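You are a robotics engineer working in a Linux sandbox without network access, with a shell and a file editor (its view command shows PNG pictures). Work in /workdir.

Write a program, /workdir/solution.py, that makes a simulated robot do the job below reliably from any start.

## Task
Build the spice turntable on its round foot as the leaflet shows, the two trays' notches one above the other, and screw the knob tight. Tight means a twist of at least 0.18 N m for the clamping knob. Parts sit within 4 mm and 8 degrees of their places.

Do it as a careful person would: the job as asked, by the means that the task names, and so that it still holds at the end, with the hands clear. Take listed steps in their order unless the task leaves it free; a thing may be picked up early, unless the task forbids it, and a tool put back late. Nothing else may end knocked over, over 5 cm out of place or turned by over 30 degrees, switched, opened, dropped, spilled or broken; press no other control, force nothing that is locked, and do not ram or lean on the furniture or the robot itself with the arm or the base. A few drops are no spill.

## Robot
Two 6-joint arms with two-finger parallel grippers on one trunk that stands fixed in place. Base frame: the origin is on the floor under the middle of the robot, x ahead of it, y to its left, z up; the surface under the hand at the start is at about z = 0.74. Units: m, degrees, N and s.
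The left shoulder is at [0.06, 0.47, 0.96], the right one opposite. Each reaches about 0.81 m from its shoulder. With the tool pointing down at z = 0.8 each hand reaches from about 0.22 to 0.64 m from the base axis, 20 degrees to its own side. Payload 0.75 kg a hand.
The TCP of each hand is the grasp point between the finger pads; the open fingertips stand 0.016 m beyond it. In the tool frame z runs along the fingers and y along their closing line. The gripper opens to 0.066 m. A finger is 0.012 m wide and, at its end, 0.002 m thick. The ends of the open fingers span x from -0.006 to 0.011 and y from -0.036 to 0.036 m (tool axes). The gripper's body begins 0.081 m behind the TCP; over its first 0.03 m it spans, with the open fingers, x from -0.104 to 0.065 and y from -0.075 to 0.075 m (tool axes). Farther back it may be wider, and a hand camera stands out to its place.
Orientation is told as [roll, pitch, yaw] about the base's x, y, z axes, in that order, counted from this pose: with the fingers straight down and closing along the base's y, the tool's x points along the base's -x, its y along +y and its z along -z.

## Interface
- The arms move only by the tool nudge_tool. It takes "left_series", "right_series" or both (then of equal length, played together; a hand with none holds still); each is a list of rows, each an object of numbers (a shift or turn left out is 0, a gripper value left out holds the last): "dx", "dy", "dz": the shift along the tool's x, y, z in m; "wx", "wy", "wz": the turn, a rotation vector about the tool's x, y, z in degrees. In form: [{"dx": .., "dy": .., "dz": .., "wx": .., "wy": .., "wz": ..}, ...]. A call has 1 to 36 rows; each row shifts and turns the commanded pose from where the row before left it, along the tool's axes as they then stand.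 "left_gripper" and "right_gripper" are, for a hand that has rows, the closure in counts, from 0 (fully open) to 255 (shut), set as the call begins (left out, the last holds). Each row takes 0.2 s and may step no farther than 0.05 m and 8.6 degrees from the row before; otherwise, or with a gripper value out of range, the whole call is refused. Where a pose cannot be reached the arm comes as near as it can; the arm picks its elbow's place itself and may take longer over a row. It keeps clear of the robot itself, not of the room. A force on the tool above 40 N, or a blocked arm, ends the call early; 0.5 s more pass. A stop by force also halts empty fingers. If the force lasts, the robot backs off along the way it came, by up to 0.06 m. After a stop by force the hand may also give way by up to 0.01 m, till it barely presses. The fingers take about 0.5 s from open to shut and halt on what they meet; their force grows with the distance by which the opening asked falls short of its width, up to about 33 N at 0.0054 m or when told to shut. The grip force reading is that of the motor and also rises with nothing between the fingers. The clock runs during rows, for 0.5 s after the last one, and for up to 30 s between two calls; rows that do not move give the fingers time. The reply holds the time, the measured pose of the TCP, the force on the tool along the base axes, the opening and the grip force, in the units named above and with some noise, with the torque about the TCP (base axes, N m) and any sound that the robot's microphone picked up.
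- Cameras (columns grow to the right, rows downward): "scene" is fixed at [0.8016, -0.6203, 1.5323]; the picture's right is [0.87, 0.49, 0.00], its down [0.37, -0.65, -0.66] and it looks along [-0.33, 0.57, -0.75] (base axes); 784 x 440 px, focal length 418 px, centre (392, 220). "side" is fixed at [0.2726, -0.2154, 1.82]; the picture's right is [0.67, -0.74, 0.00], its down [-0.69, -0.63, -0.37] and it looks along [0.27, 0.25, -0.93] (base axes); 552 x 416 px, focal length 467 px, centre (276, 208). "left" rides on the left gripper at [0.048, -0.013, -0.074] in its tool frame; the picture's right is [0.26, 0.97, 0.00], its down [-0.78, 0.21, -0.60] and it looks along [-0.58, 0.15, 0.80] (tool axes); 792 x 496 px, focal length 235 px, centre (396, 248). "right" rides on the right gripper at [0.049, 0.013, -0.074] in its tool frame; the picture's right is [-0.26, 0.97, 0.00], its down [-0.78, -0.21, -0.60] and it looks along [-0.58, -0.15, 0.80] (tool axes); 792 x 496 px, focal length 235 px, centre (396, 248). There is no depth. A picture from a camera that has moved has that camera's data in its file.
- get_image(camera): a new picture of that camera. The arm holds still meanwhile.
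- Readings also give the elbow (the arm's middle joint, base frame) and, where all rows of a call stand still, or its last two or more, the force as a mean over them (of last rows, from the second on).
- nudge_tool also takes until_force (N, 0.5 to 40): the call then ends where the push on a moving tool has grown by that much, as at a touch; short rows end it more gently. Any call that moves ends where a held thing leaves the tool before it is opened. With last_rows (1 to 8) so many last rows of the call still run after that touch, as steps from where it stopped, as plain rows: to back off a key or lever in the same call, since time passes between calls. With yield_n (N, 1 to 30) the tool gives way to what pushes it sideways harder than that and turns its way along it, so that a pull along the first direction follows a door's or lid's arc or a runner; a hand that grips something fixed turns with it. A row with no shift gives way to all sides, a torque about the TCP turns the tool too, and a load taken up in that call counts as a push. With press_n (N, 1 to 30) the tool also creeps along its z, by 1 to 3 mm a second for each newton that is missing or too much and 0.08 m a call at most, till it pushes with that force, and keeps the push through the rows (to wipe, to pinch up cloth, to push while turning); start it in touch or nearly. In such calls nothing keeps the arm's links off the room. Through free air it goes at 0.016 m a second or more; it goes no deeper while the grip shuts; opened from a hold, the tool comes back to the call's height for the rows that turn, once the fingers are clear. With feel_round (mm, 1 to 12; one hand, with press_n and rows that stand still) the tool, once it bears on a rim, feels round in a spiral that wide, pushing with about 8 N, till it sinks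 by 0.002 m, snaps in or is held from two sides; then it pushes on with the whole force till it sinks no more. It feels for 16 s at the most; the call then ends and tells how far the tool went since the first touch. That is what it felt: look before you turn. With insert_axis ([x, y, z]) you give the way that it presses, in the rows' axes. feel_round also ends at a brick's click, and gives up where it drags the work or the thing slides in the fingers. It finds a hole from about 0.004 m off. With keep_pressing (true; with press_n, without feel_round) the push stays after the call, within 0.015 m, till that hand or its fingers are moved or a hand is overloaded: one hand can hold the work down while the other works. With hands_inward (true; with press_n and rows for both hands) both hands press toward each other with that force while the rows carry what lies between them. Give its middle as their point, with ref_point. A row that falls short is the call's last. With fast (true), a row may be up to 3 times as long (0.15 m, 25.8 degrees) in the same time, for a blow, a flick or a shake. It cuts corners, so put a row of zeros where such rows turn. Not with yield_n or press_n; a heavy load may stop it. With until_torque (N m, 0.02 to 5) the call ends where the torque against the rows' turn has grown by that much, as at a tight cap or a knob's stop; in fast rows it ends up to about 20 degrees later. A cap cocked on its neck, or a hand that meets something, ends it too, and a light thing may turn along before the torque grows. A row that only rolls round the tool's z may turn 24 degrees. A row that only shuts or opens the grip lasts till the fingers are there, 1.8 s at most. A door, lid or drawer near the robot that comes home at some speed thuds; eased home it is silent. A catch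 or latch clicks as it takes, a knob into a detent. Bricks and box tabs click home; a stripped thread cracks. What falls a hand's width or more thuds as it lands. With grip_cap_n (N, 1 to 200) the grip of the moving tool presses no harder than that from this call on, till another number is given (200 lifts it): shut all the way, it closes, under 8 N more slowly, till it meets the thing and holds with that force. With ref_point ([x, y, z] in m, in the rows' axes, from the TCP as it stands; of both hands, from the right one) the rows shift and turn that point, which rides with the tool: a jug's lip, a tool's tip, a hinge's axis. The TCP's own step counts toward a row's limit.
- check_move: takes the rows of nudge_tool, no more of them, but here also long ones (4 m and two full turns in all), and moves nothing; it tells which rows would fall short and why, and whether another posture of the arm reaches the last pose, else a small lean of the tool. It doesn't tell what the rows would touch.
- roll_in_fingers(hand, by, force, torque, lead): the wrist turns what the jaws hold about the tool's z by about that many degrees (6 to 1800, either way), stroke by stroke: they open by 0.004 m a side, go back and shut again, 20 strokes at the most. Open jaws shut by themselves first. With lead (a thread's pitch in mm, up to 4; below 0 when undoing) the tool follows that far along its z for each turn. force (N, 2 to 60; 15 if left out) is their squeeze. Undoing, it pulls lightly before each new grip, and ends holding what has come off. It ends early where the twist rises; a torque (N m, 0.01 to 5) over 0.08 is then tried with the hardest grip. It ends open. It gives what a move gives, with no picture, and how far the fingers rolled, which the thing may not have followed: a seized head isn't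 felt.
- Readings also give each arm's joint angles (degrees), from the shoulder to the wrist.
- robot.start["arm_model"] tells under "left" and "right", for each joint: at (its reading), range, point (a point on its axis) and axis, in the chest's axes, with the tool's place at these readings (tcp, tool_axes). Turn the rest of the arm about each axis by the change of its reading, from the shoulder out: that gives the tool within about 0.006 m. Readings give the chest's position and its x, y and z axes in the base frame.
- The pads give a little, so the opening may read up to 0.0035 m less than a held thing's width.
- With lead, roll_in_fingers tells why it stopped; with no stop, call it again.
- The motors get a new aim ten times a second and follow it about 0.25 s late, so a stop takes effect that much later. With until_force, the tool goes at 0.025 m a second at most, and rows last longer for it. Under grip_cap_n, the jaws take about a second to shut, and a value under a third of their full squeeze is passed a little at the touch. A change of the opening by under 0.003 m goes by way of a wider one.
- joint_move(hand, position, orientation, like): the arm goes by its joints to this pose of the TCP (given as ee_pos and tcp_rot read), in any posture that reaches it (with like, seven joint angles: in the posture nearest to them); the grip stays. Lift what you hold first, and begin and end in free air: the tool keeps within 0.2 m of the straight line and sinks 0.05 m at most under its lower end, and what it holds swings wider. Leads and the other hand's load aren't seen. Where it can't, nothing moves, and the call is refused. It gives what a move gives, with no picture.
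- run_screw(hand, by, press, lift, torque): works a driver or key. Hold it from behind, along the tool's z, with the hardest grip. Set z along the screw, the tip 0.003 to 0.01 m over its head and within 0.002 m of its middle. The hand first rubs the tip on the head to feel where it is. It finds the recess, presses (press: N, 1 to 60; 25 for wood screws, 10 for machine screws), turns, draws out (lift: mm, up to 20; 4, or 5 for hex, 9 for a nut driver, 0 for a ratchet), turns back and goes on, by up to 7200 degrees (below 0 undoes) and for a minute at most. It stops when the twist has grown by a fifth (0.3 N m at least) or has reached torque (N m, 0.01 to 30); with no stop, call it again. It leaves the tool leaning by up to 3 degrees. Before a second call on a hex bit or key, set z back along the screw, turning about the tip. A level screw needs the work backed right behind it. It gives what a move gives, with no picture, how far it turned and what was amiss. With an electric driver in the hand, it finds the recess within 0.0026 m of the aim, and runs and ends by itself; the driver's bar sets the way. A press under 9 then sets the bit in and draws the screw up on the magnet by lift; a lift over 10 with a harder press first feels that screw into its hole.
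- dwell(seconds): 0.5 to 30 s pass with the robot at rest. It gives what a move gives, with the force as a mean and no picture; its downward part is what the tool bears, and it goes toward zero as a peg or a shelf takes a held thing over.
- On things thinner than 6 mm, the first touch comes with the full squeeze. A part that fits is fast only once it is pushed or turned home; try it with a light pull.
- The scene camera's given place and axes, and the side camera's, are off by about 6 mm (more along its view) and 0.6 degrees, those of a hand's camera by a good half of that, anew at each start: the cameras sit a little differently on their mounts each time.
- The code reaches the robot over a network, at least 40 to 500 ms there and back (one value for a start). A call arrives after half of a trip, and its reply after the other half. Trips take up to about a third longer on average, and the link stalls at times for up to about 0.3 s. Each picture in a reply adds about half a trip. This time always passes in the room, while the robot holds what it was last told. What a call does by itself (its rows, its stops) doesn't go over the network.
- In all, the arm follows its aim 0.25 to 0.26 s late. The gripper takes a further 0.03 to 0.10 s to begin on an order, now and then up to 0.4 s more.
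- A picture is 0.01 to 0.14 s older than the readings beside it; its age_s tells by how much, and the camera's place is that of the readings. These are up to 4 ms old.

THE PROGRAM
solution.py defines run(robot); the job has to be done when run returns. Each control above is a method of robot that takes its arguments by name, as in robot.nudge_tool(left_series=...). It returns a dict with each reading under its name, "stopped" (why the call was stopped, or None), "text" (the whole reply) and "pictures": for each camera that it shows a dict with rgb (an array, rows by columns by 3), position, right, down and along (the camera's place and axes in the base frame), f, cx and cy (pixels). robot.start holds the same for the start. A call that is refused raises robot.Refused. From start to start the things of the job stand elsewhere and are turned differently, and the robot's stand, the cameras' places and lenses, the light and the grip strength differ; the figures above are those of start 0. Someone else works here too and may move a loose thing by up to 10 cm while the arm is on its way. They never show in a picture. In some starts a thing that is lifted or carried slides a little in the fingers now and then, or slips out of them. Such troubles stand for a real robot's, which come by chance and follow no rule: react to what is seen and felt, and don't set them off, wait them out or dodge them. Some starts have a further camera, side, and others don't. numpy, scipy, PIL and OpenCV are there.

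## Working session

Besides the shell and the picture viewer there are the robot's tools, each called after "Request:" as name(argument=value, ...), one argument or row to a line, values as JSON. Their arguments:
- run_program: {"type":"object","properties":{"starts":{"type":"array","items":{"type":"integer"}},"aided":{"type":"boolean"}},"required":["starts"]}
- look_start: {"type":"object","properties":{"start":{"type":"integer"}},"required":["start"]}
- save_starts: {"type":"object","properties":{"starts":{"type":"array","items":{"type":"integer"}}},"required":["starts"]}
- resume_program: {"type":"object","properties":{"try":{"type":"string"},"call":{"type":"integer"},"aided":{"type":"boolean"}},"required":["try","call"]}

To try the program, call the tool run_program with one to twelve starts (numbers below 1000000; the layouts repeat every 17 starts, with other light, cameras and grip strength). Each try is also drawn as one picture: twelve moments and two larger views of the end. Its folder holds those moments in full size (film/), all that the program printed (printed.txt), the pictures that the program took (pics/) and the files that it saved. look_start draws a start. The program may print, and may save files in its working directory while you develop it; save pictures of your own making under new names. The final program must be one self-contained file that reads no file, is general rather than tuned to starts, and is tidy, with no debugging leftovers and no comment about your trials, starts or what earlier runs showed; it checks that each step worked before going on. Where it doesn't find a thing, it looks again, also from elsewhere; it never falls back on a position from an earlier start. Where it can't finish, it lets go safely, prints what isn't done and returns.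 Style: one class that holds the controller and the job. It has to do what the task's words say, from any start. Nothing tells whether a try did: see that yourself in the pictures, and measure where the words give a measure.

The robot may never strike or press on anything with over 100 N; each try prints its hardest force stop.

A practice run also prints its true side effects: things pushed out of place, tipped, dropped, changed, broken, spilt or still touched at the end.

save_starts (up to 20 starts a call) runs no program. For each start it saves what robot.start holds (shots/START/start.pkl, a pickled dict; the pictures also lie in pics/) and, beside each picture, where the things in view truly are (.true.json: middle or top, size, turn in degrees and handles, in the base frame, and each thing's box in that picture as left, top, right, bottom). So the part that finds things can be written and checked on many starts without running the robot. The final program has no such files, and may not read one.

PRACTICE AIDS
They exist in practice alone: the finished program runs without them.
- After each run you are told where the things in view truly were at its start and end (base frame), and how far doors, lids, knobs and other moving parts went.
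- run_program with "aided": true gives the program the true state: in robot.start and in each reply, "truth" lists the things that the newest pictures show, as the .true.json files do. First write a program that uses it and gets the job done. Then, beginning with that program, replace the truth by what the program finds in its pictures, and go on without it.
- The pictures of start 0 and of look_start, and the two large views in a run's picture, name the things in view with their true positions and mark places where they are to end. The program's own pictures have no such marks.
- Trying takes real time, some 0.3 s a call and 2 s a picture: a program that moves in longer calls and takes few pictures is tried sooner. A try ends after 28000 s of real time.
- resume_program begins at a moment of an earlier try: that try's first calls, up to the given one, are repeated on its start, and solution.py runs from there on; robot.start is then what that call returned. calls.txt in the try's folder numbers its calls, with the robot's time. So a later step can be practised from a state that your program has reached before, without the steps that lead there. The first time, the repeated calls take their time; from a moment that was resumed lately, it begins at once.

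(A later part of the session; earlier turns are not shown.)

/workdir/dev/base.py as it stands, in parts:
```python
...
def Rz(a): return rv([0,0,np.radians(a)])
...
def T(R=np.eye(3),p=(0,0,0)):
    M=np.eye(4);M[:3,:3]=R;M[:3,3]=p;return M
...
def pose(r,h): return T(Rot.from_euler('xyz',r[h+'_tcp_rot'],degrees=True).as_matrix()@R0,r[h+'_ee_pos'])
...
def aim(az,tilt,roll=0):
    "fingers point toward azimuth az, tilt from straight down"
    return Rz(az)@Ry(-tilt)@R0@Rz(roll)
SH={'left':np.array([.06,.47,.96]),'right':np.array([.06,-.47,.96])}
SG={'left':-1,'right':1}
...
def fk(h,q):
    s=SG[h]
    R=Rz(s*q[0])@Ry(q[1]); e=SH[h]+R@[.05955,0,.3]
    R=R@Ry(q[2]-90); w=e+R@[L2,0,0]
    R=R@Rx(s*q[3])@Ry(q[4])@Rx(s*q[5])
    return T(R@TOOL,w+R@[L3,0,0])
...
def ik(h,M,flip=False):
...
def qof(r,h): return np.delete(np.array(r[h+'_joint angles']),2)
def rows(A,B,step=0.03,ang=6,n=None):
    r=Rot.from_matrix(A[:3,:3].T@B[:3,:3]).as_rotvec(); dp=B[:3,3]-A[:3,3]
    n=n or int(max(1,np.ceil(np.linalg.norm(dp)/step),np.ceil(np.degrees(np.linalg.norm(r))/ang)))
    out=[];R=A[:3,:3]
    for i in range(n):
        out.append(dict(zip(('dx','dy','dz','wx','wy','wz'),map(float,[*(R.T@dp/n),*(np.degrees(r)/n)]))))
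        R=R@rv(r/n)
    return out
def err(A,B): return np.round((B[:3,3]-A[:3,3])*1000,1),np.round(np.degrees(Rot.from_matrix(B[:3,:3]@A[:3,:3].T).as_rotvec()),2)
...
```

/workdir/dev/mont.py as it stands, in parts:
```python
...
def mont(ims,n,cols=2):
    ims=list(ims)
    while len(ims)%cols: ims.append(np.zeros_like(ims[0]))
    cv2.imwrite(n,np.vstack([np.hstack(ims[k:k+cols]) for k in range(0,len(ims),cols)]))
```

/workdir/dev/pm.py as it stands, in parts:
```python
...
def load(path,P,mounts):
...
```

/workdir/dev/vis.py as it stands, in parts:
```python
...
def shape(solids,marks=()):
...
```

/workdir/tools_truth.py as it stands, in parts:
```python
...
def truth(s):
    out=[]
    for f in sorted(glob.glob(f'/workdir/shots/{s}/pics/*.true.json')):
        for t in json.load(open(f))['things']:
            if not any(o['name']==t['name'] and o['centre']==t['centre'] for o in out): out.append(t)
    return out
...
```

View /workdir/start0/pics/000_scene.png

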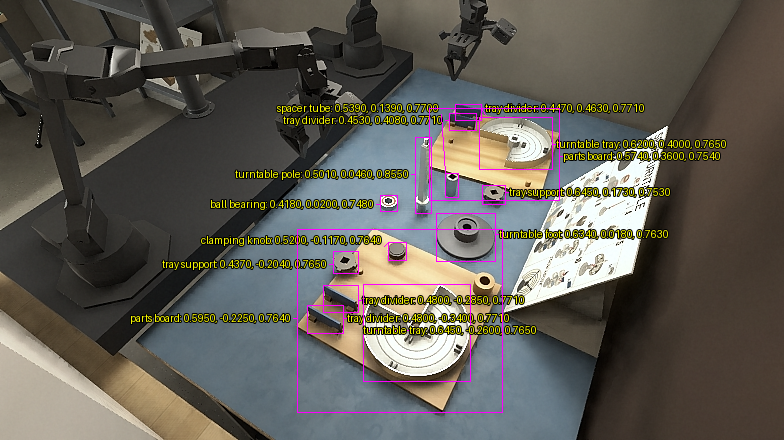

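```bash
cd /workdir; cat tools_truth.py dev/mont.py; cat solution.py; ls shots/0 shots/0/pics; python -c "
import json
t=json.load(open('shots/0/pics/000_scene.true.json'))
print(json.dumps(t)[:1500])
import pickle
P=pickle.load(open('dev/P2.pkl','rb'))
for k in P: print(k,{a:round(float(b),2) for a,b in P[k].items()})
"
```

```text
import json,glob,pickle
def truth(s):
    out=[]
    for f in sorted(glob.glob(f'/workdir/shots/{s}/pics/*.true.json')):
        for t in json.load(open(f))['things']:
            if not any(o['name']==t['name'] and o['centre']==t['centre'] for o in out): out.append(t)
    return out
if __name__=='__main__':
  for s in range(20):
    st=pickle.load(open(f'shots/{s}/start.pkl','rb'))
    print('==',s,list(st['pictures']),[st['pictures'][c]['rgb'].shape[:2] for c in st['pictures']],[st['pictures'][c]['f'] for c in st['pictures']],st['pictures']['scene']['position'],st['chest position'],st['arm_model']['left']['point'][1],st['left_ee_pos'],st['right_ee_pos'])
    print('; '.join(f"{t['name'].split()[-1]} {t['centre']} {t['yaw']:.0f}"+(f" T{t['tilt']}" if t['tilt'] else '') for t in sorted(truth(s),key=lambda t:t['name'])))
import cv2,numpy as np,pickle,sys
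def mont(ims,n,cols=2):
    ims=list(ims)
    while len(ims)%cols: ims.append(np.zeros_like(ims[0]))
    cv2.imwrite(n,np.vstack([np.hstack(ims[k:k+cols]) for k in range(0,len(ims),cols)]))
import sys;sys.path.insert(0,'/workdir/dev')
from base import *
def jm(b,h,q):
    M=fk(h,q); t=b.st['t']; q0=qof(b.st,h)
    try: r=b.up(b.r.joint_move(hand=h,position=M[:3,3].tolist(),orientation=Rot.from_matrix(M[:3,:3]@R0).as_euler('xyz',degrees=True).tolist(),like=np.insert(q,2,0).tolist()))
    except b.r.Refused as e: print('REF',q0,np.round(q),e); return False
    b.cmd[h]=M
    print(round(r['t']-t,1),np.round(q-q0),'dq',np.round(qof(r,h)-q,1),err(M,pose(r,h))[0],r['stopped'],[l for l in r['text'].split('\n') if not l.startswith(('left_','right_','t:','chest')) and 'joints allow' not in l]); return True
def run(robot):
    np.set_printoptions(suppress=True)
    sys.stdout=open('out.txt','w')
    b=Bot(robot); rng=np.random.default_rng(1)
    for h in SH:
        n=0
        while n<22:
            M=T(aim(SG[h]*rng.uniform(-30,75),rng.uniform(0,55),rng.uniform(-25,25)),(rng.uniform(.38,.62),-SG[h]*rng.uniform(.12,.42),rng.uniform(.9,1.03)))
            qs=[ik(h,M,f) for f in (0,1)]
            if qs[0] is None: continue
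            q=min(qs,key=lambda q:abs(q[3]))
            if q[2]<30 or abs(q[4])<15 or abs(q[5])>160: continue
            n+=1
            if jm(b,h,q): b.go(h,b.cmd[h],quiet=True); b.pic(h,q)
        jm(b,h,ik(h,T(aim(0,0),(.4,-SG[h]*.45,1.0))))
    b.save(); sys.stdout.flush()
shots/0:
pics
start.pkl

shots/0/pics:
000_left.json
000_left.png
000_left.true.json
000_right.json
000_right.png
000_right.true.json
000_scene.json
000_scene.png
000_scene.true.json
000_side.json
000_side.png
000_side.true.json
{"time_s": 0.0, "things": [{"name": "turntable foot", "centre": [0.634, 0.018, 0.763], "size": [0.14, 0.14, 0.046], "yaw": 6.0, "tilt": 0, "foot_top_z": [0.74, 0.786], "box": [436, 213, 495, 261]}, {"name": "ball bearing", "centre": [0.418, 0.02, 0.748], "size": [0.044, 0.044, 0.016], "yaw": 94.0, "tilt": 0, "foot_top_z": [0.74, 0.756], "box": [380, 195, 397, 211]}, {"name": "turntable pole", "centre": [0.501, 0.046, 0.855], "size": [0.034, 0.034, 0.23], "yaw": 167.0, "tilt": 0, "foot_top_z": [0.74, 0.97], "box": [415, 137, 431, 213]}, {"name": "tray support", "centre": [0.645, 0.173, 0.753], "size": [0.058, 0.058, 0.026], "yaw": -138.0, "tilt": 0, "foot_top_z": [0.74, 0.766], "box": [482, 185, 505, 204]}, {"name": "tray divider", "centre": [0.453, 0.408, 0.771], "size": [0.08, 0.005, 0.038], "yaw": 6.0, "tilt": 0, "foot_top_z": [0.752, 0.79], "box": [449, 113, 476, 130]}, {"name": "tray divider", "centre": [0.447, 0.463, 0.771], "size": [0.08, 0.005, 0.038], "yaw": 6.0, "tilt": 0, "foot_top_z": [0.752, 0.79], "box": [455, 104, 481, 120]}, {"name": "turntable tray", "centre": [0.62, 0.4, 0.765], "size": [0.21, 0.21, 0.026], "yaw": -84.0, "tilt": 0, "foot_top_z": [0.752, 0.778], "box": [479, 117, 552, 169]}, {"name": "spacer tube", "centre": [0.539, 0.139, 0.77], "size":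 [0.029, 0.029, 0.06], "yaw": -105.0, "tilt": 0, "foot_top_z": [0.74, 0.8], "box": [445, 173, 458, 197]}, {"name": "tray support", "centre": [0.437, -0.204, 0.765], "size": [0.058, 0.058, 0.026], "yaw": -176.0,
finger {'ax': -1.4, 'tz': 15.77, 'bx': 8.37, 'cx': -19.56, 'cz': -52.4, 'cr': 6.61, 'dx': 18.77, 'dr': 9.12, 'ex': 23.88, 'ez': -43.73, 'fx': 19.29, 'fz': -38.77, 'hx': 2.15, 'hz': -1.79, 'ix': -17.63, 'iz': -55.74, 'jx': 18.08, 'kx': 10.43, 'kz': -43.3, 't0': 19.0, 't1': 18.99, 't2': 18.23, 't3': 14.69, 't4': 9.07, 't5': 1.82, 'y0': -0.04, 'y1': 7.75, 'sx': -0.01, 'sz': -62.06, 'sd': 12.1, 'sr': 1.08, 'c0': -19.14, 'c1': 19.19}
foot {'r': 69.51, 'h': 11.31, 'ch': 1.0, 'rb': 28.85, 'hb': 16.22, 'top': 46.0, 'rp': 22.36, 'zp': 40.26, 'rh': 10.13}
bearing {'r': 21.41, 'h': 16.0, 'ri': 10.95, 'a': 13.41, 'b': 19.06}
pole {'rp': 10.05, 'zp': 34.77, 'rf': 17.01, 'zf': 39.22, 's': 8.08, 'zs': 210.86, 'st': 5.47, 'zt': 214.54, 'rs': 4.73, 'top': 229.81}
support {'r': 24.13, 'h': 26.0, 'zc': 15.88, 'rb': 16.16, 'zb': -0.02, 's': 8.44, 'fw': 4.82, 'fr': 28.94, 'fz': 15.89, 'fi': 18.14, 'fzi': 1.51, 'ft': 25.42}
tube {'r': 14.52, 'h': 60.0, 's': 8.38}
collar {'r': 15.98, 'h': 16.0, 's': 8.4}
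knob {'r': 20.12, 'rv': 20.9, 'z0': 7.84, 'z1': 21.56, 'rt': 17.08, 'h': 24.0, 'rb': 10.82}
divider {'l': 40.18, 't': 1.97, 'h': 38.0}
tray {'r': 105.01, 'ri': 102.53, 'h': 26.16, 'fl': 4.0, 'rh': 17.07, 'hh': 24.15, 's': 8.32, 'w0': -0.1, 'w1': 2.64, 'a': 46.74, 'b': 62.83, 'c': 78.93, 'rw': 0.0, 'b0': 24.04, 'b1': 36.06, 'b2': 86.32, 'b3': 98.45, 'g': 2.88, 'bw': 6.91, 'bh': 14.41}
board {'x': 150.0, 'y': 165.0, 'h': 12.0, 'dx': -60.03, 'dy': -115.17, 'dd': 55.34, 'b0': 20.26, 'b1': 35.62, 'g': 3.46, 'bw': 10.91, 'bh': 23.91}
```

View /workdir/v/scenes0.png

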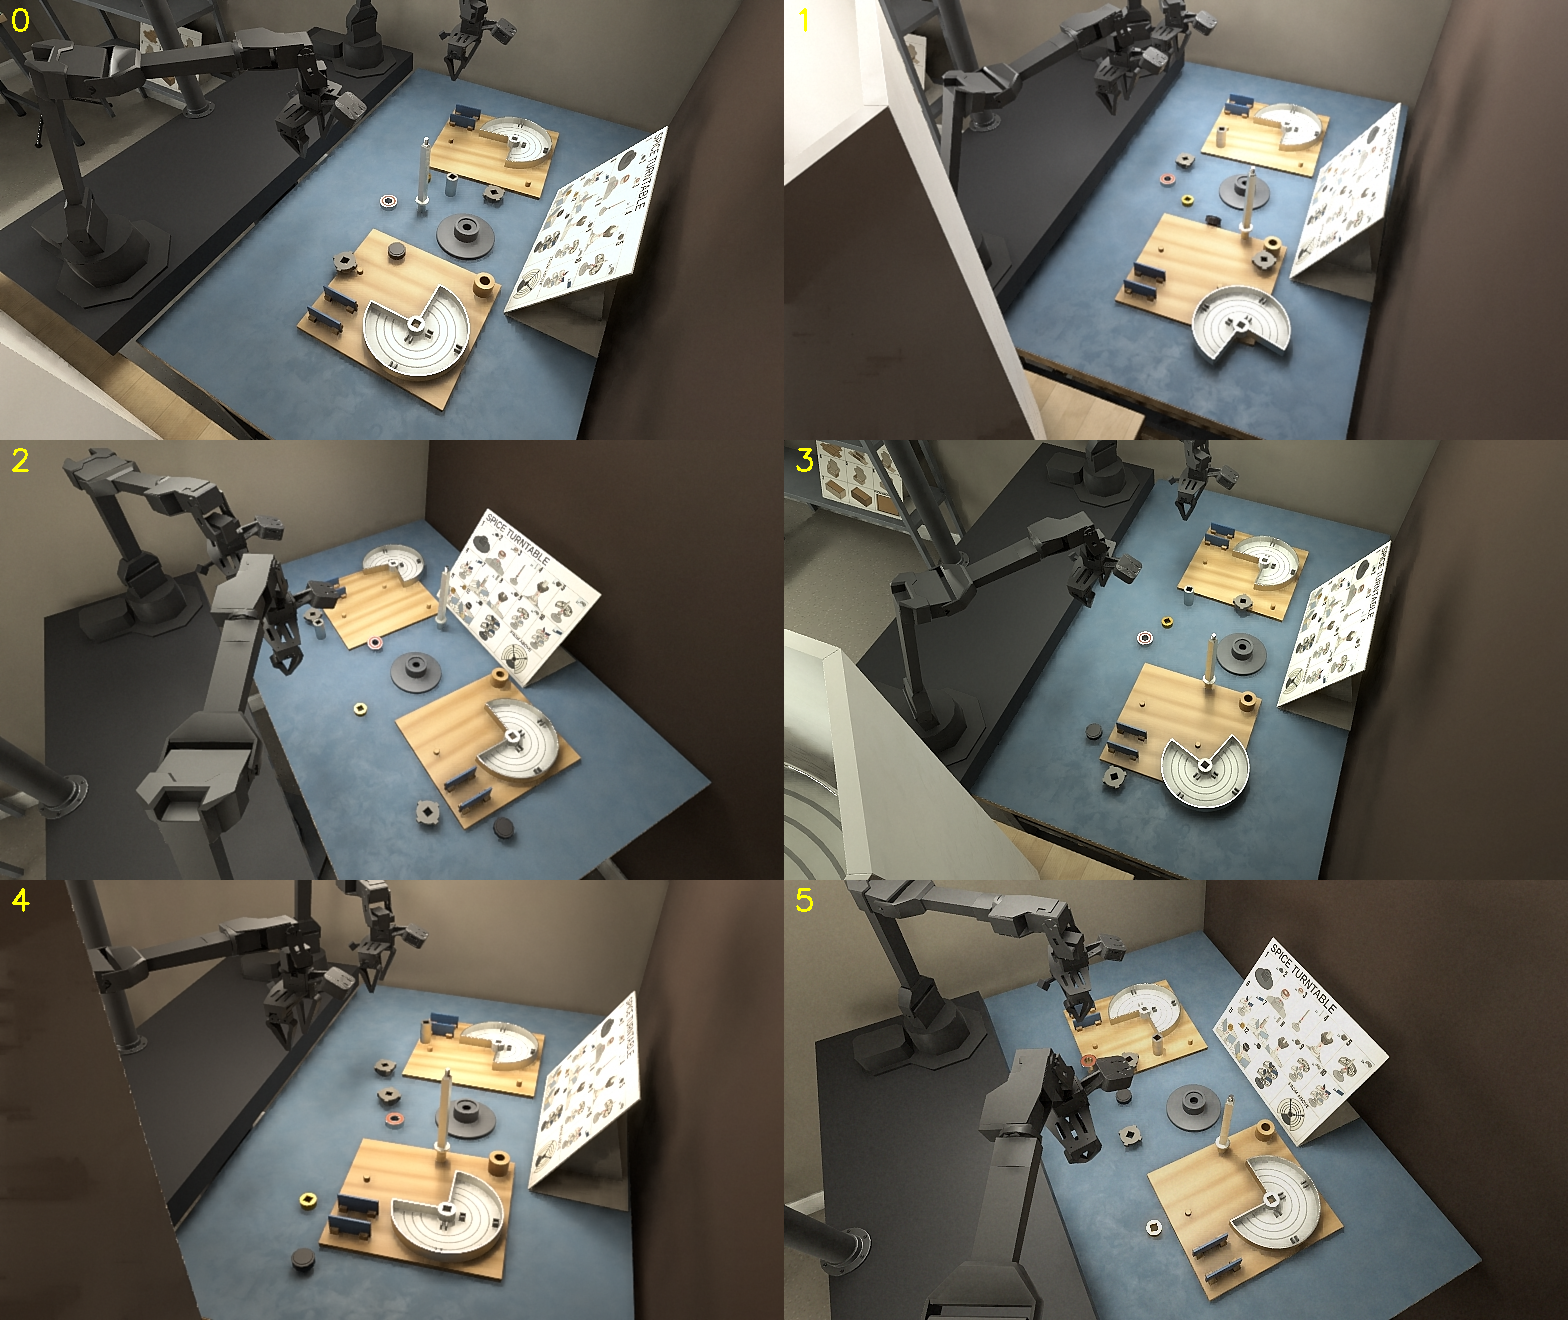

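```bash
cd /workdir; python -c "
from tools_truth import *
for s in range(17):
    print(s,'; '.join(f\"{t['name'].split()[-1][:4]} {t['centre'][0]*100:.0f},{t['centre'][1]*100:.0f}\"+(f\"/{t['yaw']:.0f}\" if t['name'].split()[-1] in ('tray','board') else '')+(f\" T{t['tilt']}\" if t['tilt'] else '') for t in sorted(truth(s),key=lambda t:t['name']) if 'divider' not in t['name']))
"; ls runs/004_start0/pics | head -50; ls runs/003_start0/pics
```

```text
0 bear 42,2; knob 52,-12; boar 57,36/-84; boar 60,-22/-90; tube 54,14; coll 46,15; supp 64,17; supp 44,-20; foot 63,2; pole 50,5; tray 62,40/-84; tray 64,-26/-180
1 bear 34,5; knob 51,-6 T40; boar 54,36/-89; boar 55,-22/-90; tube 43,25; coll 42,-1; supp 36,14; supp 67,-16; foot 55,8; pole 60,-8; tray 59,39/-89; tray 67,-35/-15
2 bear 55,12 T17; knob 55,-46; tube 43,24; coll 42,-5; supp 44,32; supp 43,-36; foot 61,-2; pole 76,10; tray 77,40/-101; tray 70,-31/180
3 bear 39,-0; knob 38,-32; boar 57,35/-92; boar 58,-23/-90; tube 45,18; coll 42,8; supp 61,21; supp 48,-41; foot 66,5; pole 60,-9; tray 63,39/-92; tray 67,-31/160
4 bear 46,1; knob 42,-42; boar 60,34/-90; boar 59,-21/-87; tube 45,36; coll 37,-28; supp 38,20; supp 43,8; foot 62,7; pole 60,-9; tray 64,38/-90; tray 64,-25/-177
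5 bear 37,28; knob 42,14; boar 53,35/-93; boar 55,-22/-90; tube 56,24; coll 34,-20; supp 47,23; supp 38,3; foot 56,4; pole 56,-10; tray 58,39/-93; tray 60,-26/180
6 bear 49,22; knob 61,-12; boar 60,-22/-90; boar 56,34/-86; tube 66,22; coll 39,-31; supp 67,13; supp 59,-4; foot 44,5; pole 54,-14; tray 65,45/-62; tray 72,-32/-165
7 bear 60,22; knob 44,1; boar 60,34/-90; boar 60,-22/-90; tube 68,21; coll 42,-5; supp 38,20; supp 40,-17; foot 66,6; pole 49,-13; tray 64,38/-90; tray 67,-37/74 T7
8 bear 43,18; knob 39,-15; boar 60,30/-90; boar 60,-28/-90; tube 50,21; coll 65,-13; supp 38,28; supp 54,-13; foot 40,3; pole 62,6; tray 64,33/-90; tray 69,-34/-178
9 bear 40,6; knob 50,-11; boar 59,34/-90; boar 60,-22/-90; tube 46,19; coll 49,-40; supp 38,24; supp 40,-19 T63; foot 61,4; pole 64,-10; tray 70,47/76; tray 68,-30/162
10 bear 57,26; knob 33,-27; boar 55,34/-90; boar 55,-22/-90; tube 69,23; coll 42,-24; supp 33,31; supp 33,-4; foot 56,5; pole 41,-5; tray 63,45/-106; tray 60,-26/-180
11 bear 43,9; knob 37,-11; boar 60,34/-90; tube 57,16 T90; coll 40,-16; supp 46,29; supp 54,-10; foot 58,3; pole 73,16; tray 71,43/-73; tray 72,-28/-178
12 bear 43,2; knob 66,-6 T10; tube 79,31; coll 40,-35; supp 37,23; supp 38,-25; foot 62,8; pole 48,-5; tray 64,38/-90; tray 64,-26/180
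13 bear 41,27; knob 64,-15; boar 60,34/-90; boar 60,-22/-90; tube 58,20; coll 49,10; supp 41,15; supp 43,2; foot 67,7; pole 53,-12; tray 64,38/-90; tray 72,-34/-74
14 bear 48,36; knob 63,-6 T10; boar 60,-22/-90; tube 67,24; coll 40,-31; supp 57,23; supp 46,-6 T26; foot 48,8; pole 71,1; tray 63,39/-87; tray 64,-26/180
15 bear 65,6; knob 37,-3; boar 55,-22/-90; boar 55,34/-90; tube 47,24; coll 49,-40; supp 34,30; supp 41,-40 T20; foot 53,7; pole 56,-4; tray 62,49/-162; tray 60,-26/180
16 bear 54,18 T21; knob 35,15; boar 55,-22/-90; boar 55,34/-90; tube 67,10; coll 35,-21; supp 32,33; supp 41,-9; foot 49,4; pole 51,-52 T94; tray 60,38/-90; tray 67,-28/-180
000_left.json
000_left.png
000_right.json
000_right.png
000_scene.json
000_scene.png
000_side.json
000_side.png
002_left.json
002_left.png
004_left.json
004_left.png
007_left.json
007_left.png
009_left.json
009_left.png
012_left.json
012_left.png
014_left.json
014_left.png
017_left.json
017_left.png
019_left.json
019_left.png
022_left.json
022_left.png
024_left.json
024_left.png
027_left.json
027_left.png
029_left.json
029_left.png
032_left.json
032_left.png
034_left.json
034_left.png
036_left.json
036_left.png
039_left.json
039_left.png
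042_left.json
042_left.png
044_left.json
044_left.png
046_left.json
046_left.png
049_left.json
049_left.png
051_left.json
051_left.png
000_left.json
000_left.png
000_right.json
000_right.png
000_scene.json
000_scene.png
000_side.json
000_side.png
002_left.json
002_left.png
004_left.json
004_left.png
007_left.json
007_left.png
009_left.json
009_left.png
011_left.json
011_left.png
014_left.json
014_left.png
016_left.json
016_left.png
019_right.json
019_right.png
021_right.json
021_right.png
023_right.json
023_right.png
026_right.json
026_right.png
028_right.json
028_right.png
030_right.json
030_right.png
033_right.json
033_right.png
076_right.json
076_right.png
079_right.json
079_right.png
081_right.json
081_right.png
084_right.json
084_right.png
088_right.json
088_right.png
```

```bash
cd /workdir; python -c "
import sys;sys.path.insert(0,'dev')
from mont import *
ims=[cv2.imread(f'runs/003_start0/pics/{n}.png')[::-1,::-1] for n in ('019_right','023_right','028_right','033_right')]
mont(ims,'v/a.png')
"
```

```text
(no output)
```

View /workdir/v/a.png

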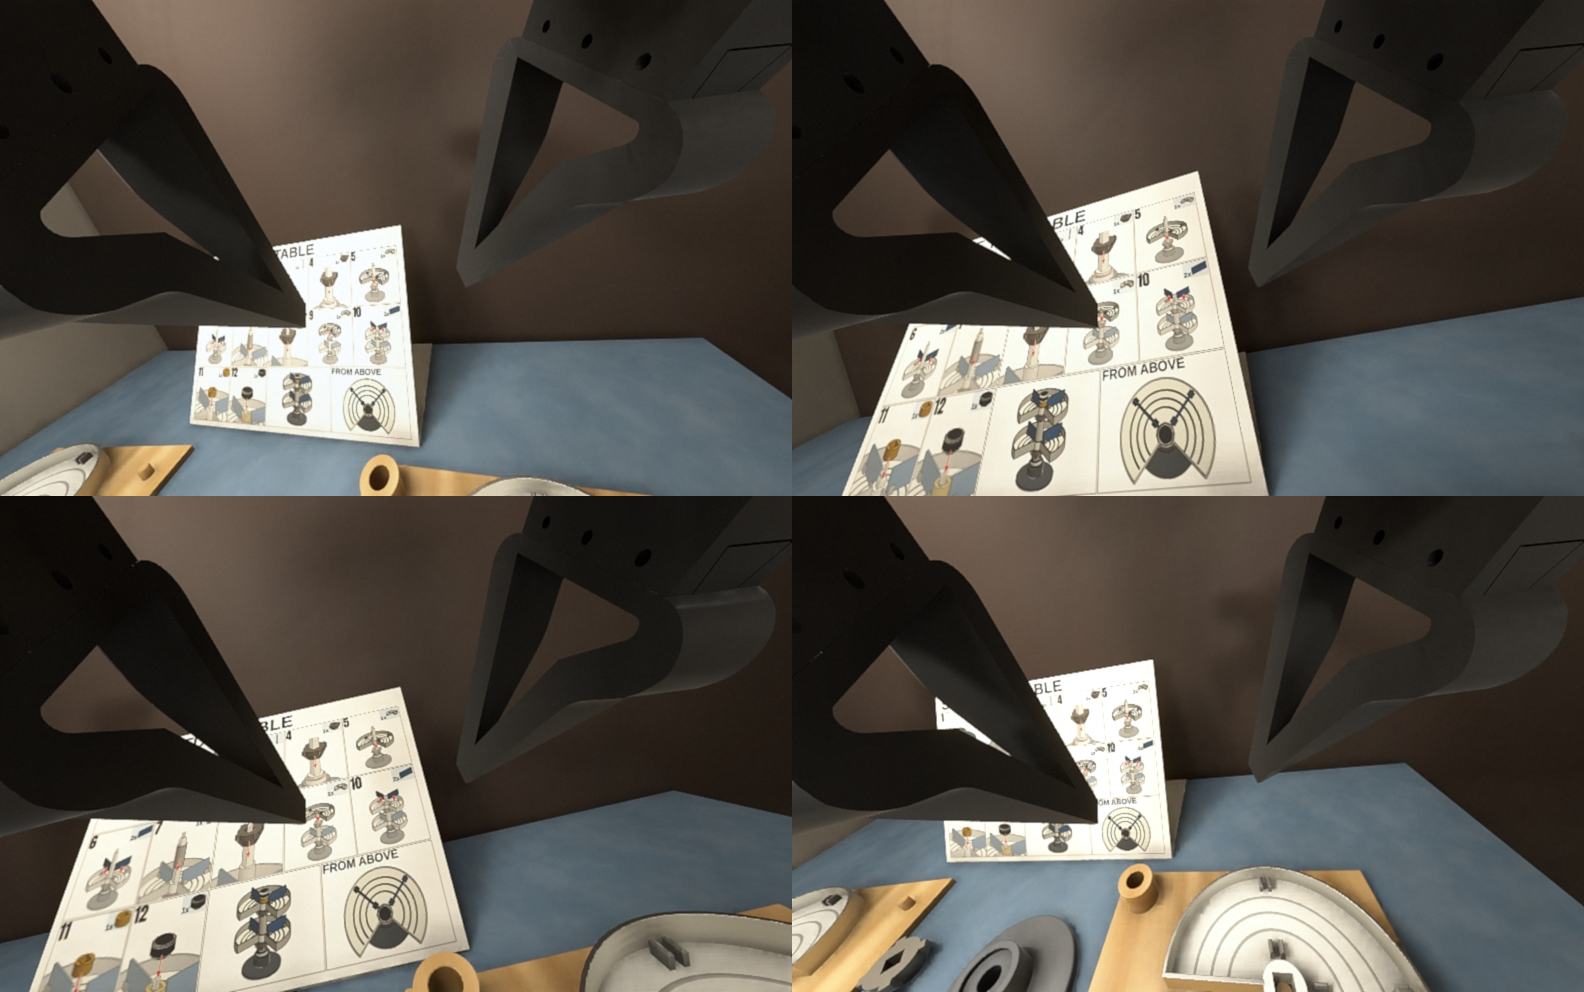

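```bash
cd /workdir; cat > solution.py <<'EOF'
import sys;sys.path.insert(0,'/workdir/dev')
from base import *
def run(robot):
    np.set_printoptions(suppress=True)
    sys.stdout=open('out.txt','w')
    st=dict(robot.start); cmd={h:ik(h,pose(st,h)) for h in SH}; log=[]; rng=np.random.default_rng(0)
    t0=time.time()
    def go(Q,tag,hold=0,n=None):
        n=n or int(max(1,max(np.ceil(np.abs(Q[h]-cmd[h]).max()/3) for h in SH)))
        kw={}
        for h in SH:
            P=[fk(h,cmd[h]+(Q[h]-cmd[h])*k/n) for k in range(n+1)]
            kw[h+'_series']=[rows(a,b,n=1)[0] for a,b in zip(P,P[1:])]+[{}]*hold; cmd[h]=Q[h].copy()
        r=robot.nudge_tool(**kw); r.pop('pictures',None); log.append((tag,dict(cmd),r))
    for p,tilt in (((.4,.12,1.08),30),((.45,.38,.88),10)):
        Q={h:ik(h,T(aim(SG[h]*40,tilt),(p[0],-SG[h]*p[1],p[2]))) for h in SH}
        go(Q,'arrive')
        for k in range(3): go(Q,'hold')
        go(Q,'hold',20)
        for a in list(np.arange(1,9)*.2)+list(np.arange(7,-9,-1)*.2): go({h:Q[h]+a for h in SH},'step')
        for k in range(3): go(dict(cmd),'hold',10*k)
        for a in (-.6,.4,1.4): go({h:Q[h]+a for h in SH},'step')
        for k in range(3): go(dict(cmd),'hold',10*k)
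    for k in range(24):
        Q={}
        for h in SH:
            while True:
                q=ik(h,T(aim(SG[h]*rng.uniform(-10,65),rng.uniform(0,50)),(rng.uniform(.35,.62),-SG[h]*rng.uniform(.2,.42),rng.uniform(.9,1.1))))
                if q is not None and q[2]>35 and q[4]>25 and np.abs(q-cmd[h]).max()<70: Q[h]=q; break
        go(Q,'far',n=26); go(Q,'hold',2)
    pickle.dump(log,open('log.pkl','wb')); print(time.time()-t0,len(log)); print(log[0][2]['text']); sys.stdout.flush()
EOF
```

```text
(no output)
```

Request:
run_program(
  starts=[0,8],
  aided=true,
)

```text
start 0: the program ran to its end; ended at 289 s after 124 calls; force stops 0; side effects: none; picture: runs/007_start0/film.png
truly, at the start (base frame, m): turntable foot middle [0.634, 0.018, 0.763], turned 6.0 degrees; ball bearing middle [0.418, 0.02, 0.748], turned 94.0 degrees; turntable pole middle [0.501, 0.046, 0.855], turned 167.0 degrees; tray support middle [0.645, 0.173, 0.753], turned -138.0 degrees; tray divider middle [0.453, 0.408, 0.771], turned 6.0 degrees; tray divider middle [0.447, 0.463, 0.771], turned 6.0 degrees; turntable tray middle [0.62, 0.4, 0.765], turned -84.0 degrees; spacer tube middle [0.539, 0.139, 0.77], turned -105.0 degrees; tray support middle [0.437, -0.204, 0.765], turned -176.0 degrees; tray divider middle [0.48, -0.285, 0.771], turned 0.0 degrees; tray divider middle [0.48, -0.34, 0.771], turned 0.0 degrees; turntable tray middle [0.645, -0.26, 0.765], turned -180.0 degrees; top collar middle [0.457, 0.152, 0.748], turned -17.0 degrees; clamping knob middle [0.52, -0.117, 0.764], turned -94.0 degrees; parts board middle [0.574, 0.36, 0.754], turned -84.0 degrees; parts board middle [0.595, -0.225, 0.764], turned -90.0 degrees
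truly, at the end (base frame, m): turntable foot middle [0.634, 0.018, 0.763], turned 6.0 degrees; ball bearing middle [0.418, 0.02, 0.748], turned 94.0 degrees; turntable pole middle [0.501, 0.046, 0.855], turned 167.0 degrees; tray support middle [0.645, 0.173, 0.753], turned -138.0 degrees; tray divider middle [0.453, 0.408, 0.771], turned 6.0 degrees; tray divider middle [0.447, 0.463, 0.771], turned 6.0 degrees; turntable tray middle [0.62, 0.4, 0.765], turned -84.0 degrees; spacer tube middle [0.539, 0.139, 0.77], turned -105.0 degrees; tray support middle [0.437, -0.204, 0.765], turned -176.0 degrees; tray divider middle [0.48, -0.285, 0.771], turned 0.0 degrees; tray divider middle [0.48, -0.34, 0.771], turned 0.0 degrees; turntable tray middle [0.645, -0.26, 0.765], turned -180.0 degrees; top collar middle [0.457, 0.152, 0.748], turned -17.0 degrees; clamping knob middle [0.52, -0.117, 0.764], turned -94.0 degrees; parts board middle [0.574, 0.36, 0.754], turned -84.0 degrees; parts board middle [0.595, -0.225, 0.764], turned -90.0 degrees

start 8: the program ran to its end; ended at 269 s after 124 calls; force stops 0; side effects: none; picture: runs/007_start8/film.png
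truly, at the start (base frame, m): turntable foot middle [0.398, 0.026, 0.763], turned 14.0 degrees; ball bearing middle [0.431, 0.18, 0.76], turned -3.0 degrees; turntable pole middle [0.622, 0.055, 0.855], turned 35.0 degrees; tray support middle [0.375, 0.282, 0.753], turned 79.0 degrees; tray divider middle [0.48, 0.355, 0.771], turned 0.0 degrees; tray divider middle [0.48, 0.41, 0.771], turned 0.0 degrees; turntable tray middle [0.645, 0.33, 0.765], turned -90.0 degrees; spacer tube middle [0.502, 0.206, 0.782], turned -177.0 degrees; tray support middle [0.536, -0.132, 0.765], turned 118.0 degrees; tray divider middle [0.48, -0.335, 0.771], turned 0.0 degrees; tray divider middle [0.48, -0.39, 0.771], turned 0.0 degrees; turntable tray middle [0.694, -0.339, 0.765], turned -178.0 degrees; top collar middle [0.65, -0.134, 0.76], turned 25.0 degrees; clamping knob middle [0.387, -0.154, 0.752], turned 118.0 degrees; parts board middle [0.595, 0.295, 0.754], turned -90.0 degrees; parts board middle [0.595, -0.275, 0.764], turned -90.0 degrees
truly, at the end (base frame, m): turntable foot middle [0.398, 0.026, 0.763], turned 14.0 degrees; ball bearing middle [0.431, 0.18, 0.76], turned -3.0 degrees; turntable pole middle [0.622, 0.055, 0.855], turned 35.0 degrees; tray support middle [0.375, 0.282, 0.753], turned 79.0 degrees; tray divider middle [0.48, 0.355, 0.771], turned 0.0 degrees; tray divider middle [0.48, 0.41, 0.771], turned 0.0 degrees; turntable tray middle [0.645, 0.33, 0.765], turned -90.0 degrees; spacer tube middle [0.502, 0.206, 0.782], turned -177.0 degrees; tray support middle [0.536, -0.132, 0.765], turned 118.0 degrees; tray divider middle [0.48, -0.335, 0.771], turned 0.0 degrees; tray divider middle [0.48, -0.39, 0.771], turned 0.0 degrees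; turntable tray middle [0.694, -0.339, 0.765], turned -178.0 degrees; top collar middle [0.65, -0.134, 0.76], turned 25.0 degrees; clamping knob middle [0.387, -0.154, 0.752], turned 118.0 degrees; parts board middle [0.595, 0.295, 0.754], turned -90.0 degrees; parts board middle [0.595, -0.275, 0.764], turned -90.0 degrees
```

```bash
cd /workdir; cat runs/007_start0/out.txt; python -c "
import sys;sys.path.insert(0,'dev')
from base import *
np.set_printoptions(suppress=True,linewidth=200,precision=2)
L=pickle.load(open('runs/007_start0/log.pkl','rb'))
h='left'
for tag,c,r in L[:38]:
    if tag=='arrive': q0=c[h]; print(q0)
    q=ik(h,pose(r,h))
    print(tag,r['t'],round((c[h]-q0)[0],1),q-q0,r[h+'_force'])
"
```

```text
130.630473613739 124
t: 3.8
left_ee_pos: [0.4005, 0.1203, 1.0709]
left_tcp_rot: [0.5, -29.0, -39.7]
left_force: [1.6, -2.3, 0.9]
left_torque: [0.06, 0.04, 0.05]
left_width: 0.0659
left_finger_force: 0.0
left_joint angles: [47.5, 6.3, 0.0, 84.8, -5.0, 60.3, 9.3]
left_elbow: [0.1219, 0.4019, 1.252]
right_ee_pos: [0.3981, -0.1175, 1.0771]
right_tcp_rot: [0.1, -29.4, 39.7]
right_force: [2.2, 2.5, 1.5]
right_torque: [0.02, 0.01, -0.04]
right_width: 0.0659
right_finger_force: 0.0
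right_joint angles: [47.8, 6.1, 0.0, 84.1, -4.4, 60.8, 9.1]
right_elbow: [0.1211, -0.403, 1.2519]
left joints allow a turn about the tool's z of: [180.0, -160.0]
right joints allow a turn about the tool's z of: [160.0, -180.0]
chest position: [-0.0001, -0.0, 0.9599]
chest axes: [[1.0, 0.0, 0.0], [0.0, 1.0, 0.0], [0.0, 0.0, 1.0]]
[47.33  5.64 84.31 -4.21 60.32  8.44]
arrive 3.8 0.0 [ 0.19  0.68  0.52 -0.72 -0.1   0.86] [1.6, -2.3, 0.9]
hold 4.7 0.0 [ 0.19  0.68  0.47 -0.74 -0.14  0.7 ] [2.6, -2.4, 0.9]
hold 5.7 0.0 [ 0.21  0.61  0.57 -0.77 -0.27  0.73] [2.0, -2.9, 1.2]
hold 6.7 0.0 [ 0.21  0.58  0.61 -0.77 -0.28  0.73] [1.2, -1.4, 0.6]
hold 11.7 0.0 [ 0.2   0.53  0.59 -0.7  -0.22  0.59] [1.3, -2.1, 1.7]
step 12.6 0.2 [ 0.21  0.47  0.67 -0.3  -0.2   0.49] [2.1, -0.5, 0.4]
step 13.6 0.4 [ 0.41  0.49  0.66 -0.37  0.01  0.7 ] [1.6, -1.6, 0.5]
step 14.5 0.6 [ 0.85  0.48  0.7  -0.47  0.4   1.22] [0.4, -0.3, 0.8]
step 15.6 0.8 [ 0.82  0.48  0.73 -0.06  0.62  1.18] [0.9, -0.6, 0.4]
step 16.5 1.0 [0.88 0.62 0.91 0.4  1.04 1.21] [0.7, 0.2, 0.8]
step 17.8 1.2 [1.25 0.95 1.12 0.41 1.2  1.22] [0.5, 0.0, 2.2]
step 18.8 1.4 [1.3  1.07 1.31 0.73 1.14 1.4 ] [1.1, 0.4, 2.1]
step 19.9 1.6 [1.55 1.36 1.38 0.93 1.56 1.66] [0.8, 0.0, 1.5]
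step 21.0 1.4 [1.69 1.39 1.38 0.71 1.66 1.8 ] [0.1, 0.9, -0.2]
step 21.9 1.2 [1.69 1.41 1.36 0.68 1.56 1.81] [-2.5, 1.8, -1.9]
step 22.8 1.0 [1.57 1.38 1.36 0.31 1.25 1.69] [-0.5, -0.2, -1.2]
step 23.8 0.8 [1.36 1.37 1.38 0.14 0.76 1.49] [0.8, -0.6, 1.2]
step 24.8 0.6 [0.99 1.35 1.09 0.16 0.67 1.13] [0.1, -0.2, -1.9]
step 25.7 0.4 [0.74 1.4  0.63 0.09 0.89 0.83] [-0.8, 0.4, -0.9]
step 26.8 0.2 [ 0.5   1.2   0.68 -0.13  0.35  0.71] [0.7, -0.6, -1.1]
step 27.9 0.0 [ 0.47  0.78  0.61 -0.72  0.02  0.59] [0.2, -0.1, -1.2]
step 28.8 -0.2 [ 0.15  0.75  0.5  -0.64 -0.06  0.18] [0.7, -0.1, -0.9]
step 29.8 -0.4 [ 0.2   0.61  0.22 -1.27 -0.16  0.25] [0.4, -1.2, -0.4]
step 30.8 -0.6 [-0.1   0.43 -0.06 -1.12 -0.34 -0.2 ] [0.0, 0.1, -1.9]
step 32.0 -0.8 [-0.39  0.15 -0.41 -1.14 -0.42 -0.47] [1.4, -1.4, -1.2]
step 33.0 -1.0 [-0.49 -0.29 -0.37 -1.65 -1.18 -0.55] [1.1, -1.2, 0.0]
step 34.0 -1.2 [-0.81 -0.28 -0.55 -1.75 -1.11 -0.87] [0.0, -0.1, -1.5]
step 35.1 -1.4 [-1.18 -0.39 -0.96 -1.65 -1.32 -1.32] [1.1, -1.2, -1.1]
step 36.0 -1.6 [-1.17 -0.54 -1.22 -1.74 -1.31 -1.38] [-0.2, -0.4, -1.6]
hold 37.0 -1.6 [-1.25 -0.53 -1.31 -1.68 -1.23 -1.48] [0.1, 0.6, -1.6]
hold 40.0 -1.6 [-1.28 -0.6  -1.38 -2.14 -1.27 -1.44] [0.2, -0.6, -0.9]
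hold 45.0 -1.6 [-1.37 -0.69 -1.46 -1.98 -1.31 -1.6 ] [0.4, -0.2, -0.6]
step 45.9 -0.6 [-0.71 -0.67 -0.93 -1.35 -0.57 -0.7 ] [0.5, -1.1, 1.7]
step 46.9 0.4 [ 0.66  0.06  0.34 -0.64  0.19  0.92] [0.3, -0.3, 0.5]
step 48.1 1.4 [1.89 1.47 0.89 0.17 1.34 2.1 ] [1.2, 0.8, 0.8]
hold 49.1 1.4 [1.89 1.5  0.99 0.14 1.32 2.23] [-0.1, 0.6, 0.5]
hold 52.0 1.4 [1.91 1.54 1.07 0.15 1.31 2.24] [-0.5, 0.6, 0.1]
hold 57.0 1.4 [1.96 1.59 1.11 0.16 1.41 2.29] [0.4, 0.5, 0.8]
```

```bash
cd /workdir; python -c "
import sys;sys.path.insert(0,'dev')
from base import *
np.set_printoptions(suppress=True,linewidth=200,precision=1)
L=pickle.load(open('runs/007_start0/log.pkl','rb'))
h='left'
for tag,c,r in L[:38]:
    if tag=='arrive': q0=c[h]; print(q0)
    print(tag,round((c[h]-q0)[0],1),qof(r,h)-q0,*err(fk(h,qof(r,h)),pose(r,h)))
"
```

```text
[47.3  5.6 84.3 -4.2 60.3  8.4]
arrive 0.0 [ 0.2  0.7  0.5 -0.8 -0.   0.9] [-0.1 -0.4 -0.3] [-0.1  0.  -0. ]
hold 0.0 [ 0.2  0.7  0.5 -0.8 -0.1  0.7] [-0.1 -0.3  0. ] [-0.1  0.   0. ]
hold 0.0 [ 0.2  0.7  0.5 -0.8 -0.1  0.7] [-0.2 -0.3  0.1] [-0.1 -0.   0. ]
hold 0.0 [ 0.2  0.6  0.5 -0.8 -0.1  0.7] [-0.2 -0.4 -0.7] [-0.1  0.   0. ]
hold 0.0 [ 0.3  0.6  0.6 -0.8 -0.1  0.7] [0.5 0.1 0.4] [-0.1 -0.   0. ]
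step 0.2 [ 0.3  0.5  0.6 -0.3 -0.1  0.5] [ 0.4  0.4 -0.6] [0.  0.  0.1]
step 0.4 [ 0.4  0.5  0.7 -0.3  0.1  0.7] [ 0.2 -0.4  0.1] [-0.  -0.1 -0. ]
step 0.6 [ 0.8  0.5  0.7 -0.4  0.5  1.1] [-0.1 -0.5 -0.1] [-0.  -0.   0.1]
step 0.8 [ 0.9  0.5  0.7 -0.1  0.7  1.2] [ 0.3  0.1 -0.3] [-0.   0.   0.1]
step 1.0 [0.9 0.7 0.9 0.4 1.1 1.2] [0.  0.  0.3] [-0.1 -0.   0. ]
step 1.2 [1.3 1.  1.  0.4 1.4 1.2] [ 0.2  0.1 -0.5] [-0.1 -0.   0.1]
step 1.4 [1.3 1.1 1.3 0.7 1.3 1.4] [ 0.1 -0.5 -0.1] [-0.1 -0.   0. ]
step 1.6 [1.6 1.4 1.3 0.9 1.7 1.7] [ 0.1  0.  -0.4] [-0. -0.  0.]
step 1.4 [1.7 1.4 1.4 0.7 1.8 1.8] [ 0.2 -0.4 -0. ] [-0.1 -0.1  0. ]
step 1.2 [1.7 1.4 1.4 0.7 1.6 1.8] [ 0.1 -0.2 -0.2] [ 0. -0.  0.]
step 1.0 [1.6 1.4 1.3 0.3 1.3 1.7] [-0.1  0.1 -0.6] [0.  0.1 0. ]
step 0.8 [1.4 1.4 1.3 0.2 0.9 1.5] [ 0.3  0.1 -0.5] [ 0.  -0.1  0. ]
step 0.6 [1.  1.4 1.1 0.1 0.7 1.2] [-0.2 -0.2  0.1] [-0.  0. -0.]
step 0.4 [0.8 1.4 0.6 0.  0.9 0.9] [-0.   0.1 -0.6] [0.  0.1 0. ]
step 0.2 [ 0.5  1.3  0.6 -0.1  0.5  0.7] [-0.1 -0.1  0.1] [-0.1 -0.1  0. ]
step 0.0 [ 0.5  0.8  0.6 -0.7  0.1  0.6] [ 0.2 -0.  -0.2] [-0. -0.  0.]
step -0.2 [ 0.2  0.8  0.5 -0.7 -0.   0.3] [ 0.1 -0.   0.1] [-0.  -0.  -0.1]
step -0.4 [ 0.2  0.7  0.1 -1.2 -0.   0.1] [-0.   0.  -0.2] [-0.1 -0.   0.1]
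step -0.6 [-0.1  0.5 -0.1 -1.1 -0.2 -0.2] [ 0.  -0.2  0.1] [-0.1 -0.1  0. ]
step -0.8 [-0.4  0.2 -0.4 -1.2 -0.3 -0.5] [-0.1 -0.5  0.2] [-0.1 -0.   0. ]
step -1.0 [-0.5 -0.2 -0.5 -1.7 -1.  -0.6] [-0.3 -0.3 -0.3] [-0.1  0.   0. ]
step -1.2 [-0.8 -0.2 -0.6 -1.7 -1.  -0.9] [0.1 0.  0.1] [-0.  -0.1  0. ]
step -1.4 [-1.2 -0.4 -1.  -1.6 -1.2 -1.4] [ 0.  -0.4 -0.6] [-0. -0.  0.]
step -1.6 [-1.2 -0.5 -1.3 -1.7 -1.2 -1.5] [-0.2 -0.3 -0.5] [-0.   0.   0.1]
hold -1.6 [-1.2 -0.5 -1.3 -1.7 -1.2 -1.6] [ 0.2  0.1 -0. ] [-0.1  0.1  0.2]
hold -1.6 [-1.3 -0.5 -1.4 -2.1 -1.2 -1.5] [-0.3 -0.1  0.3] [-0.1 -0.1  0. ]
hold -1.6 [-1.3 -0.6 -1.5 -2.1 -1.2 -1.5] [ 0.  -0.   0.2] [-0.1 -0.  -0. ]
step -0.6 [-0.7 -0.6 -0.9 -1.3 -0.5 -0.7] [ 0.1 -0.1  0.5] [-0.1 -0.1  0. ]
step 0.4 [ 0.7  0.1  0.4 -0.6  0.2  0.9] [0.3 0.1 0.3] [-0.  -0.   0.1]
step 1.4 [1.9 1.5 0.9 0.1 1.4 2.2] [-0.1 -0.3 -0.1] [-0.   0.  -0.1]
hold 1.4 [1.9 1.6 1.  0.1 1.4 2.2] [-0.1 -0.2  0.6] [-0.1 -0.   0. ]
hold 1.4 [1.9 1.6 1.  0.1 1.5 2.2] [-0.1 -0.5 -0.1] [-0.1 -0.   0. ]
hold 1.4 [2.  1.6 1.1 0.1 1.5 2.3] [ 0.1 -0.2 -0.3] [-0.1  0.   0. ]
```

```bash
cd /workdir; python -c "
import sys;sys.path.insert(0,'dev')
from base import *
np.set_printoptions(suppress=True,linewidth=220,precision=2)
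for s in (0,8):
  L=pickle.load(open(f'runs/007_start{s}/log.pkl','rb'))
  for h in SH:
    E=np.array([np.r_[err(fk(h,c[h]),pose(r,h))] for tag,c,r in L]); tags=np.array([l[0] for l in L])
    C=np.array([c[h] for _,c,_ in L]); Q=np.array([qof(r,h) for _,_,r in L]); D=Q-C
    lat=np.array([e[:3]@Rz(SG[h]*c[0])[:,1] for e,c in zip(E,C)])
    st=np.flatnonzero(tags=='step'); fa=np.flatnonzero(tags=='far')
    if h=='left':
      print(s,h,'lat',np.round(lat[st[27:]],1)); print('z',E[st[27:],2]); print('far lat',np.round(lat[fa],1)); print('far z',E[fa,2])
    for j in range(6):
        sg=np.sign(C[fa,j]-C[fa-1,j]); reach=np.array([np.linalg.norm((fk(h,c)[:3,3]-.1*fk(h,c)[:3,2]-SH[h])[:2]) for c in C[fa]])
        A=np.c_[np.ones(len(fa)),sg,reach-.45]; x=np.linalg.lstsq(A,D[fa+1,j],rcond=None)[0]
        print(j,x,round(np.std(D[fa+1,j]-A@x),2),end=' | ')
    print()
"
```

```text
0 left lat [-0.2  1.2  1.3  2.   1.3  1.3  1.5  0.2 -1.4 -2.8 -4.5 -3.1 -2.6 -2.7 -3.2 -3.1 -3.1 -2.8 -2.6 -3.1 -2.2 -2.8 -1.9 -2.2  0.8 -0.4 -1.9]
z [ 5.1  4.4  4.5  3.7  5.4  5.6  4.9  4.   0.8 -1.4 -3.8 -4.6 -5.1 -7.1 -7.7 -8.  -8.  -7.7 -8.1 -8.2 -8.2 -8.9 -8.2 -9.   2.5  7.2  5.7]
far lat [ 0.3 -1.6 -4.5  1.3  1.6 -3.5  3.5 -4.2 -4.3  1.   2.4 -2.5  1.8  1.6 -2.2  1.7 -3.1 -0.4 -0.  -3.4  1.  -2.8 -3.7  1.7]
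far z [ -9.4   4.8  -1.4  -2.3   3.8 -16.8  -3.9  -8.1  -5.  -11.   -2.9  -2.5  -1.2  -4.7   3.8  -3.6   1.8  -6.5  -3.1  -2.4  -1.8  -7.2  -1.4  -6.9]
0 [ 0.13 -0.21 -0.4 ] 0.15 | 1 [ 0.38 -0.64  5.04] 0.16 | 2 [ 0.15 -0.47 -4.45] 0.33 | 3 [-0.03 -0.09 -0.36] 0.31 | 4 [-0.06 -0.12  2.23] 0.29 | 5 [ 0.03 -0.23  1.35] 0.32 | 
0 [-0.3  -0.19  0.92] 0.18 | 1 [ 0.63 -0.57  2.41] 0.26 | 2 [-0.08 -0.46 -3.17] 0.36 | 3 [ 0.93 -0.12 -0.91] 0.33 | 4 [ 0.24 -0.08  0.64] 0.24 | 5 [-0.55 -0.29  1.69] 0.36 | 
8 left lat [-1.8 -0.6  0.1  0.2  0.2  0.6  0.3 -0.2 -2.7 -3.4 -5.2 -4.6 -5.  -4.9 -5.2 -4.9 -5.  -4.6 -4.9 -5.2 -4.2 -4.8 -4.7 -4.8  1.5  0.6  1.3]
z [ 2.5  3.6  3.5  3.2  2.9  3.3  4.   3.7  1.2 -1.2 -3.2 -4.1 -5.6 -7.2 -8.  -8.  -7.9 -8.  -8.1 -8.  -7.9 -9.  -9.5 -9.8  2.8  3.9  3.3]
far lat [ 2.4 -3.3 -4.3  2.8  1.9 -4.3  3.3 -5.1 -5.   1.3  2.7 -3.9  1.5  2.2 -4.3  2.5 -4.9 -1.5 -0.4 -2.5  0.7 -4.  -5.   1. ]
far z [ -9.8   3.6  -3.7  -1.6   3.4 -17.8  -2.2  -9.1  -5.5 -11.   -3.7  -3.1  -3.1  -4.7   2.5  -3.2   0.9  -6.7  -3.   -2.9  -3.3  -7.9  -2.7  -8.3]
0 [ 0.01 -0.32  0.64] 0.1 | 1 [ 0.44 -0.58  3.16] 0.13 | 2 [ 0.19 -0.5  -3.68] 0.18 | 3 [ 0.42 -0.05 -0.95] 0.28 | 4 [-0.05 -0.08  1.86] 0.21 | 5 [-0.14 -0.25  2.24] 0.3 | 
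0 [-0.29 -0.24  0.81] 0.12 | 1 [ 0.67 -0.6   2.81] 0.19 | 2 [-0.16 -0.38 -2.52] 0.33 | 3 [ 0.86 -0.15 -0.85] 0.29 | 4 [ 0.33 -0.05  1.72] 0.24 | 5 [-0.42 -0.37  2.27] 0.3 | 
```

```bash
cd /workdir; export OMP_NUM_THREADS=1; python -c "
import sys;sys.path.insert(0,'dev')
from vis import *
K=pickle.load(open('dev/kin.pkl','rb'))
print(type(K),len(K))
for k in (K if isinstance(K,dict) else [0]): print(k,len(K[k]),[np.shape(a) for a in K[k][0]] if isinstance(K,dict) else [np.shape(a) for a in K[0]])
"
```

```text
<class 'dict'> 6
(2, 'left') 22 [(6,), (4, 4), (4, 4), (6,), (3,), (3,)]
(2, 'right') 22 [(6,), (4, 4), (4, 4), (6,), (3,), (3,)]
(11, 'left') 22 [(6,), (4, 4), (4, 4), (6,), (3,), (3,)]
(11, 'right') 22 [(6,), (4, 4), (4, 4), (6,), (3,), (3,)]
(19, 'left') 22 [(6,), (4, 4), (4, 4), (6,), (3,), (3,)]
(19, 'right') 22 [(6,), (4, 4), (4, 4), (6,), (3,), (3,)]
```

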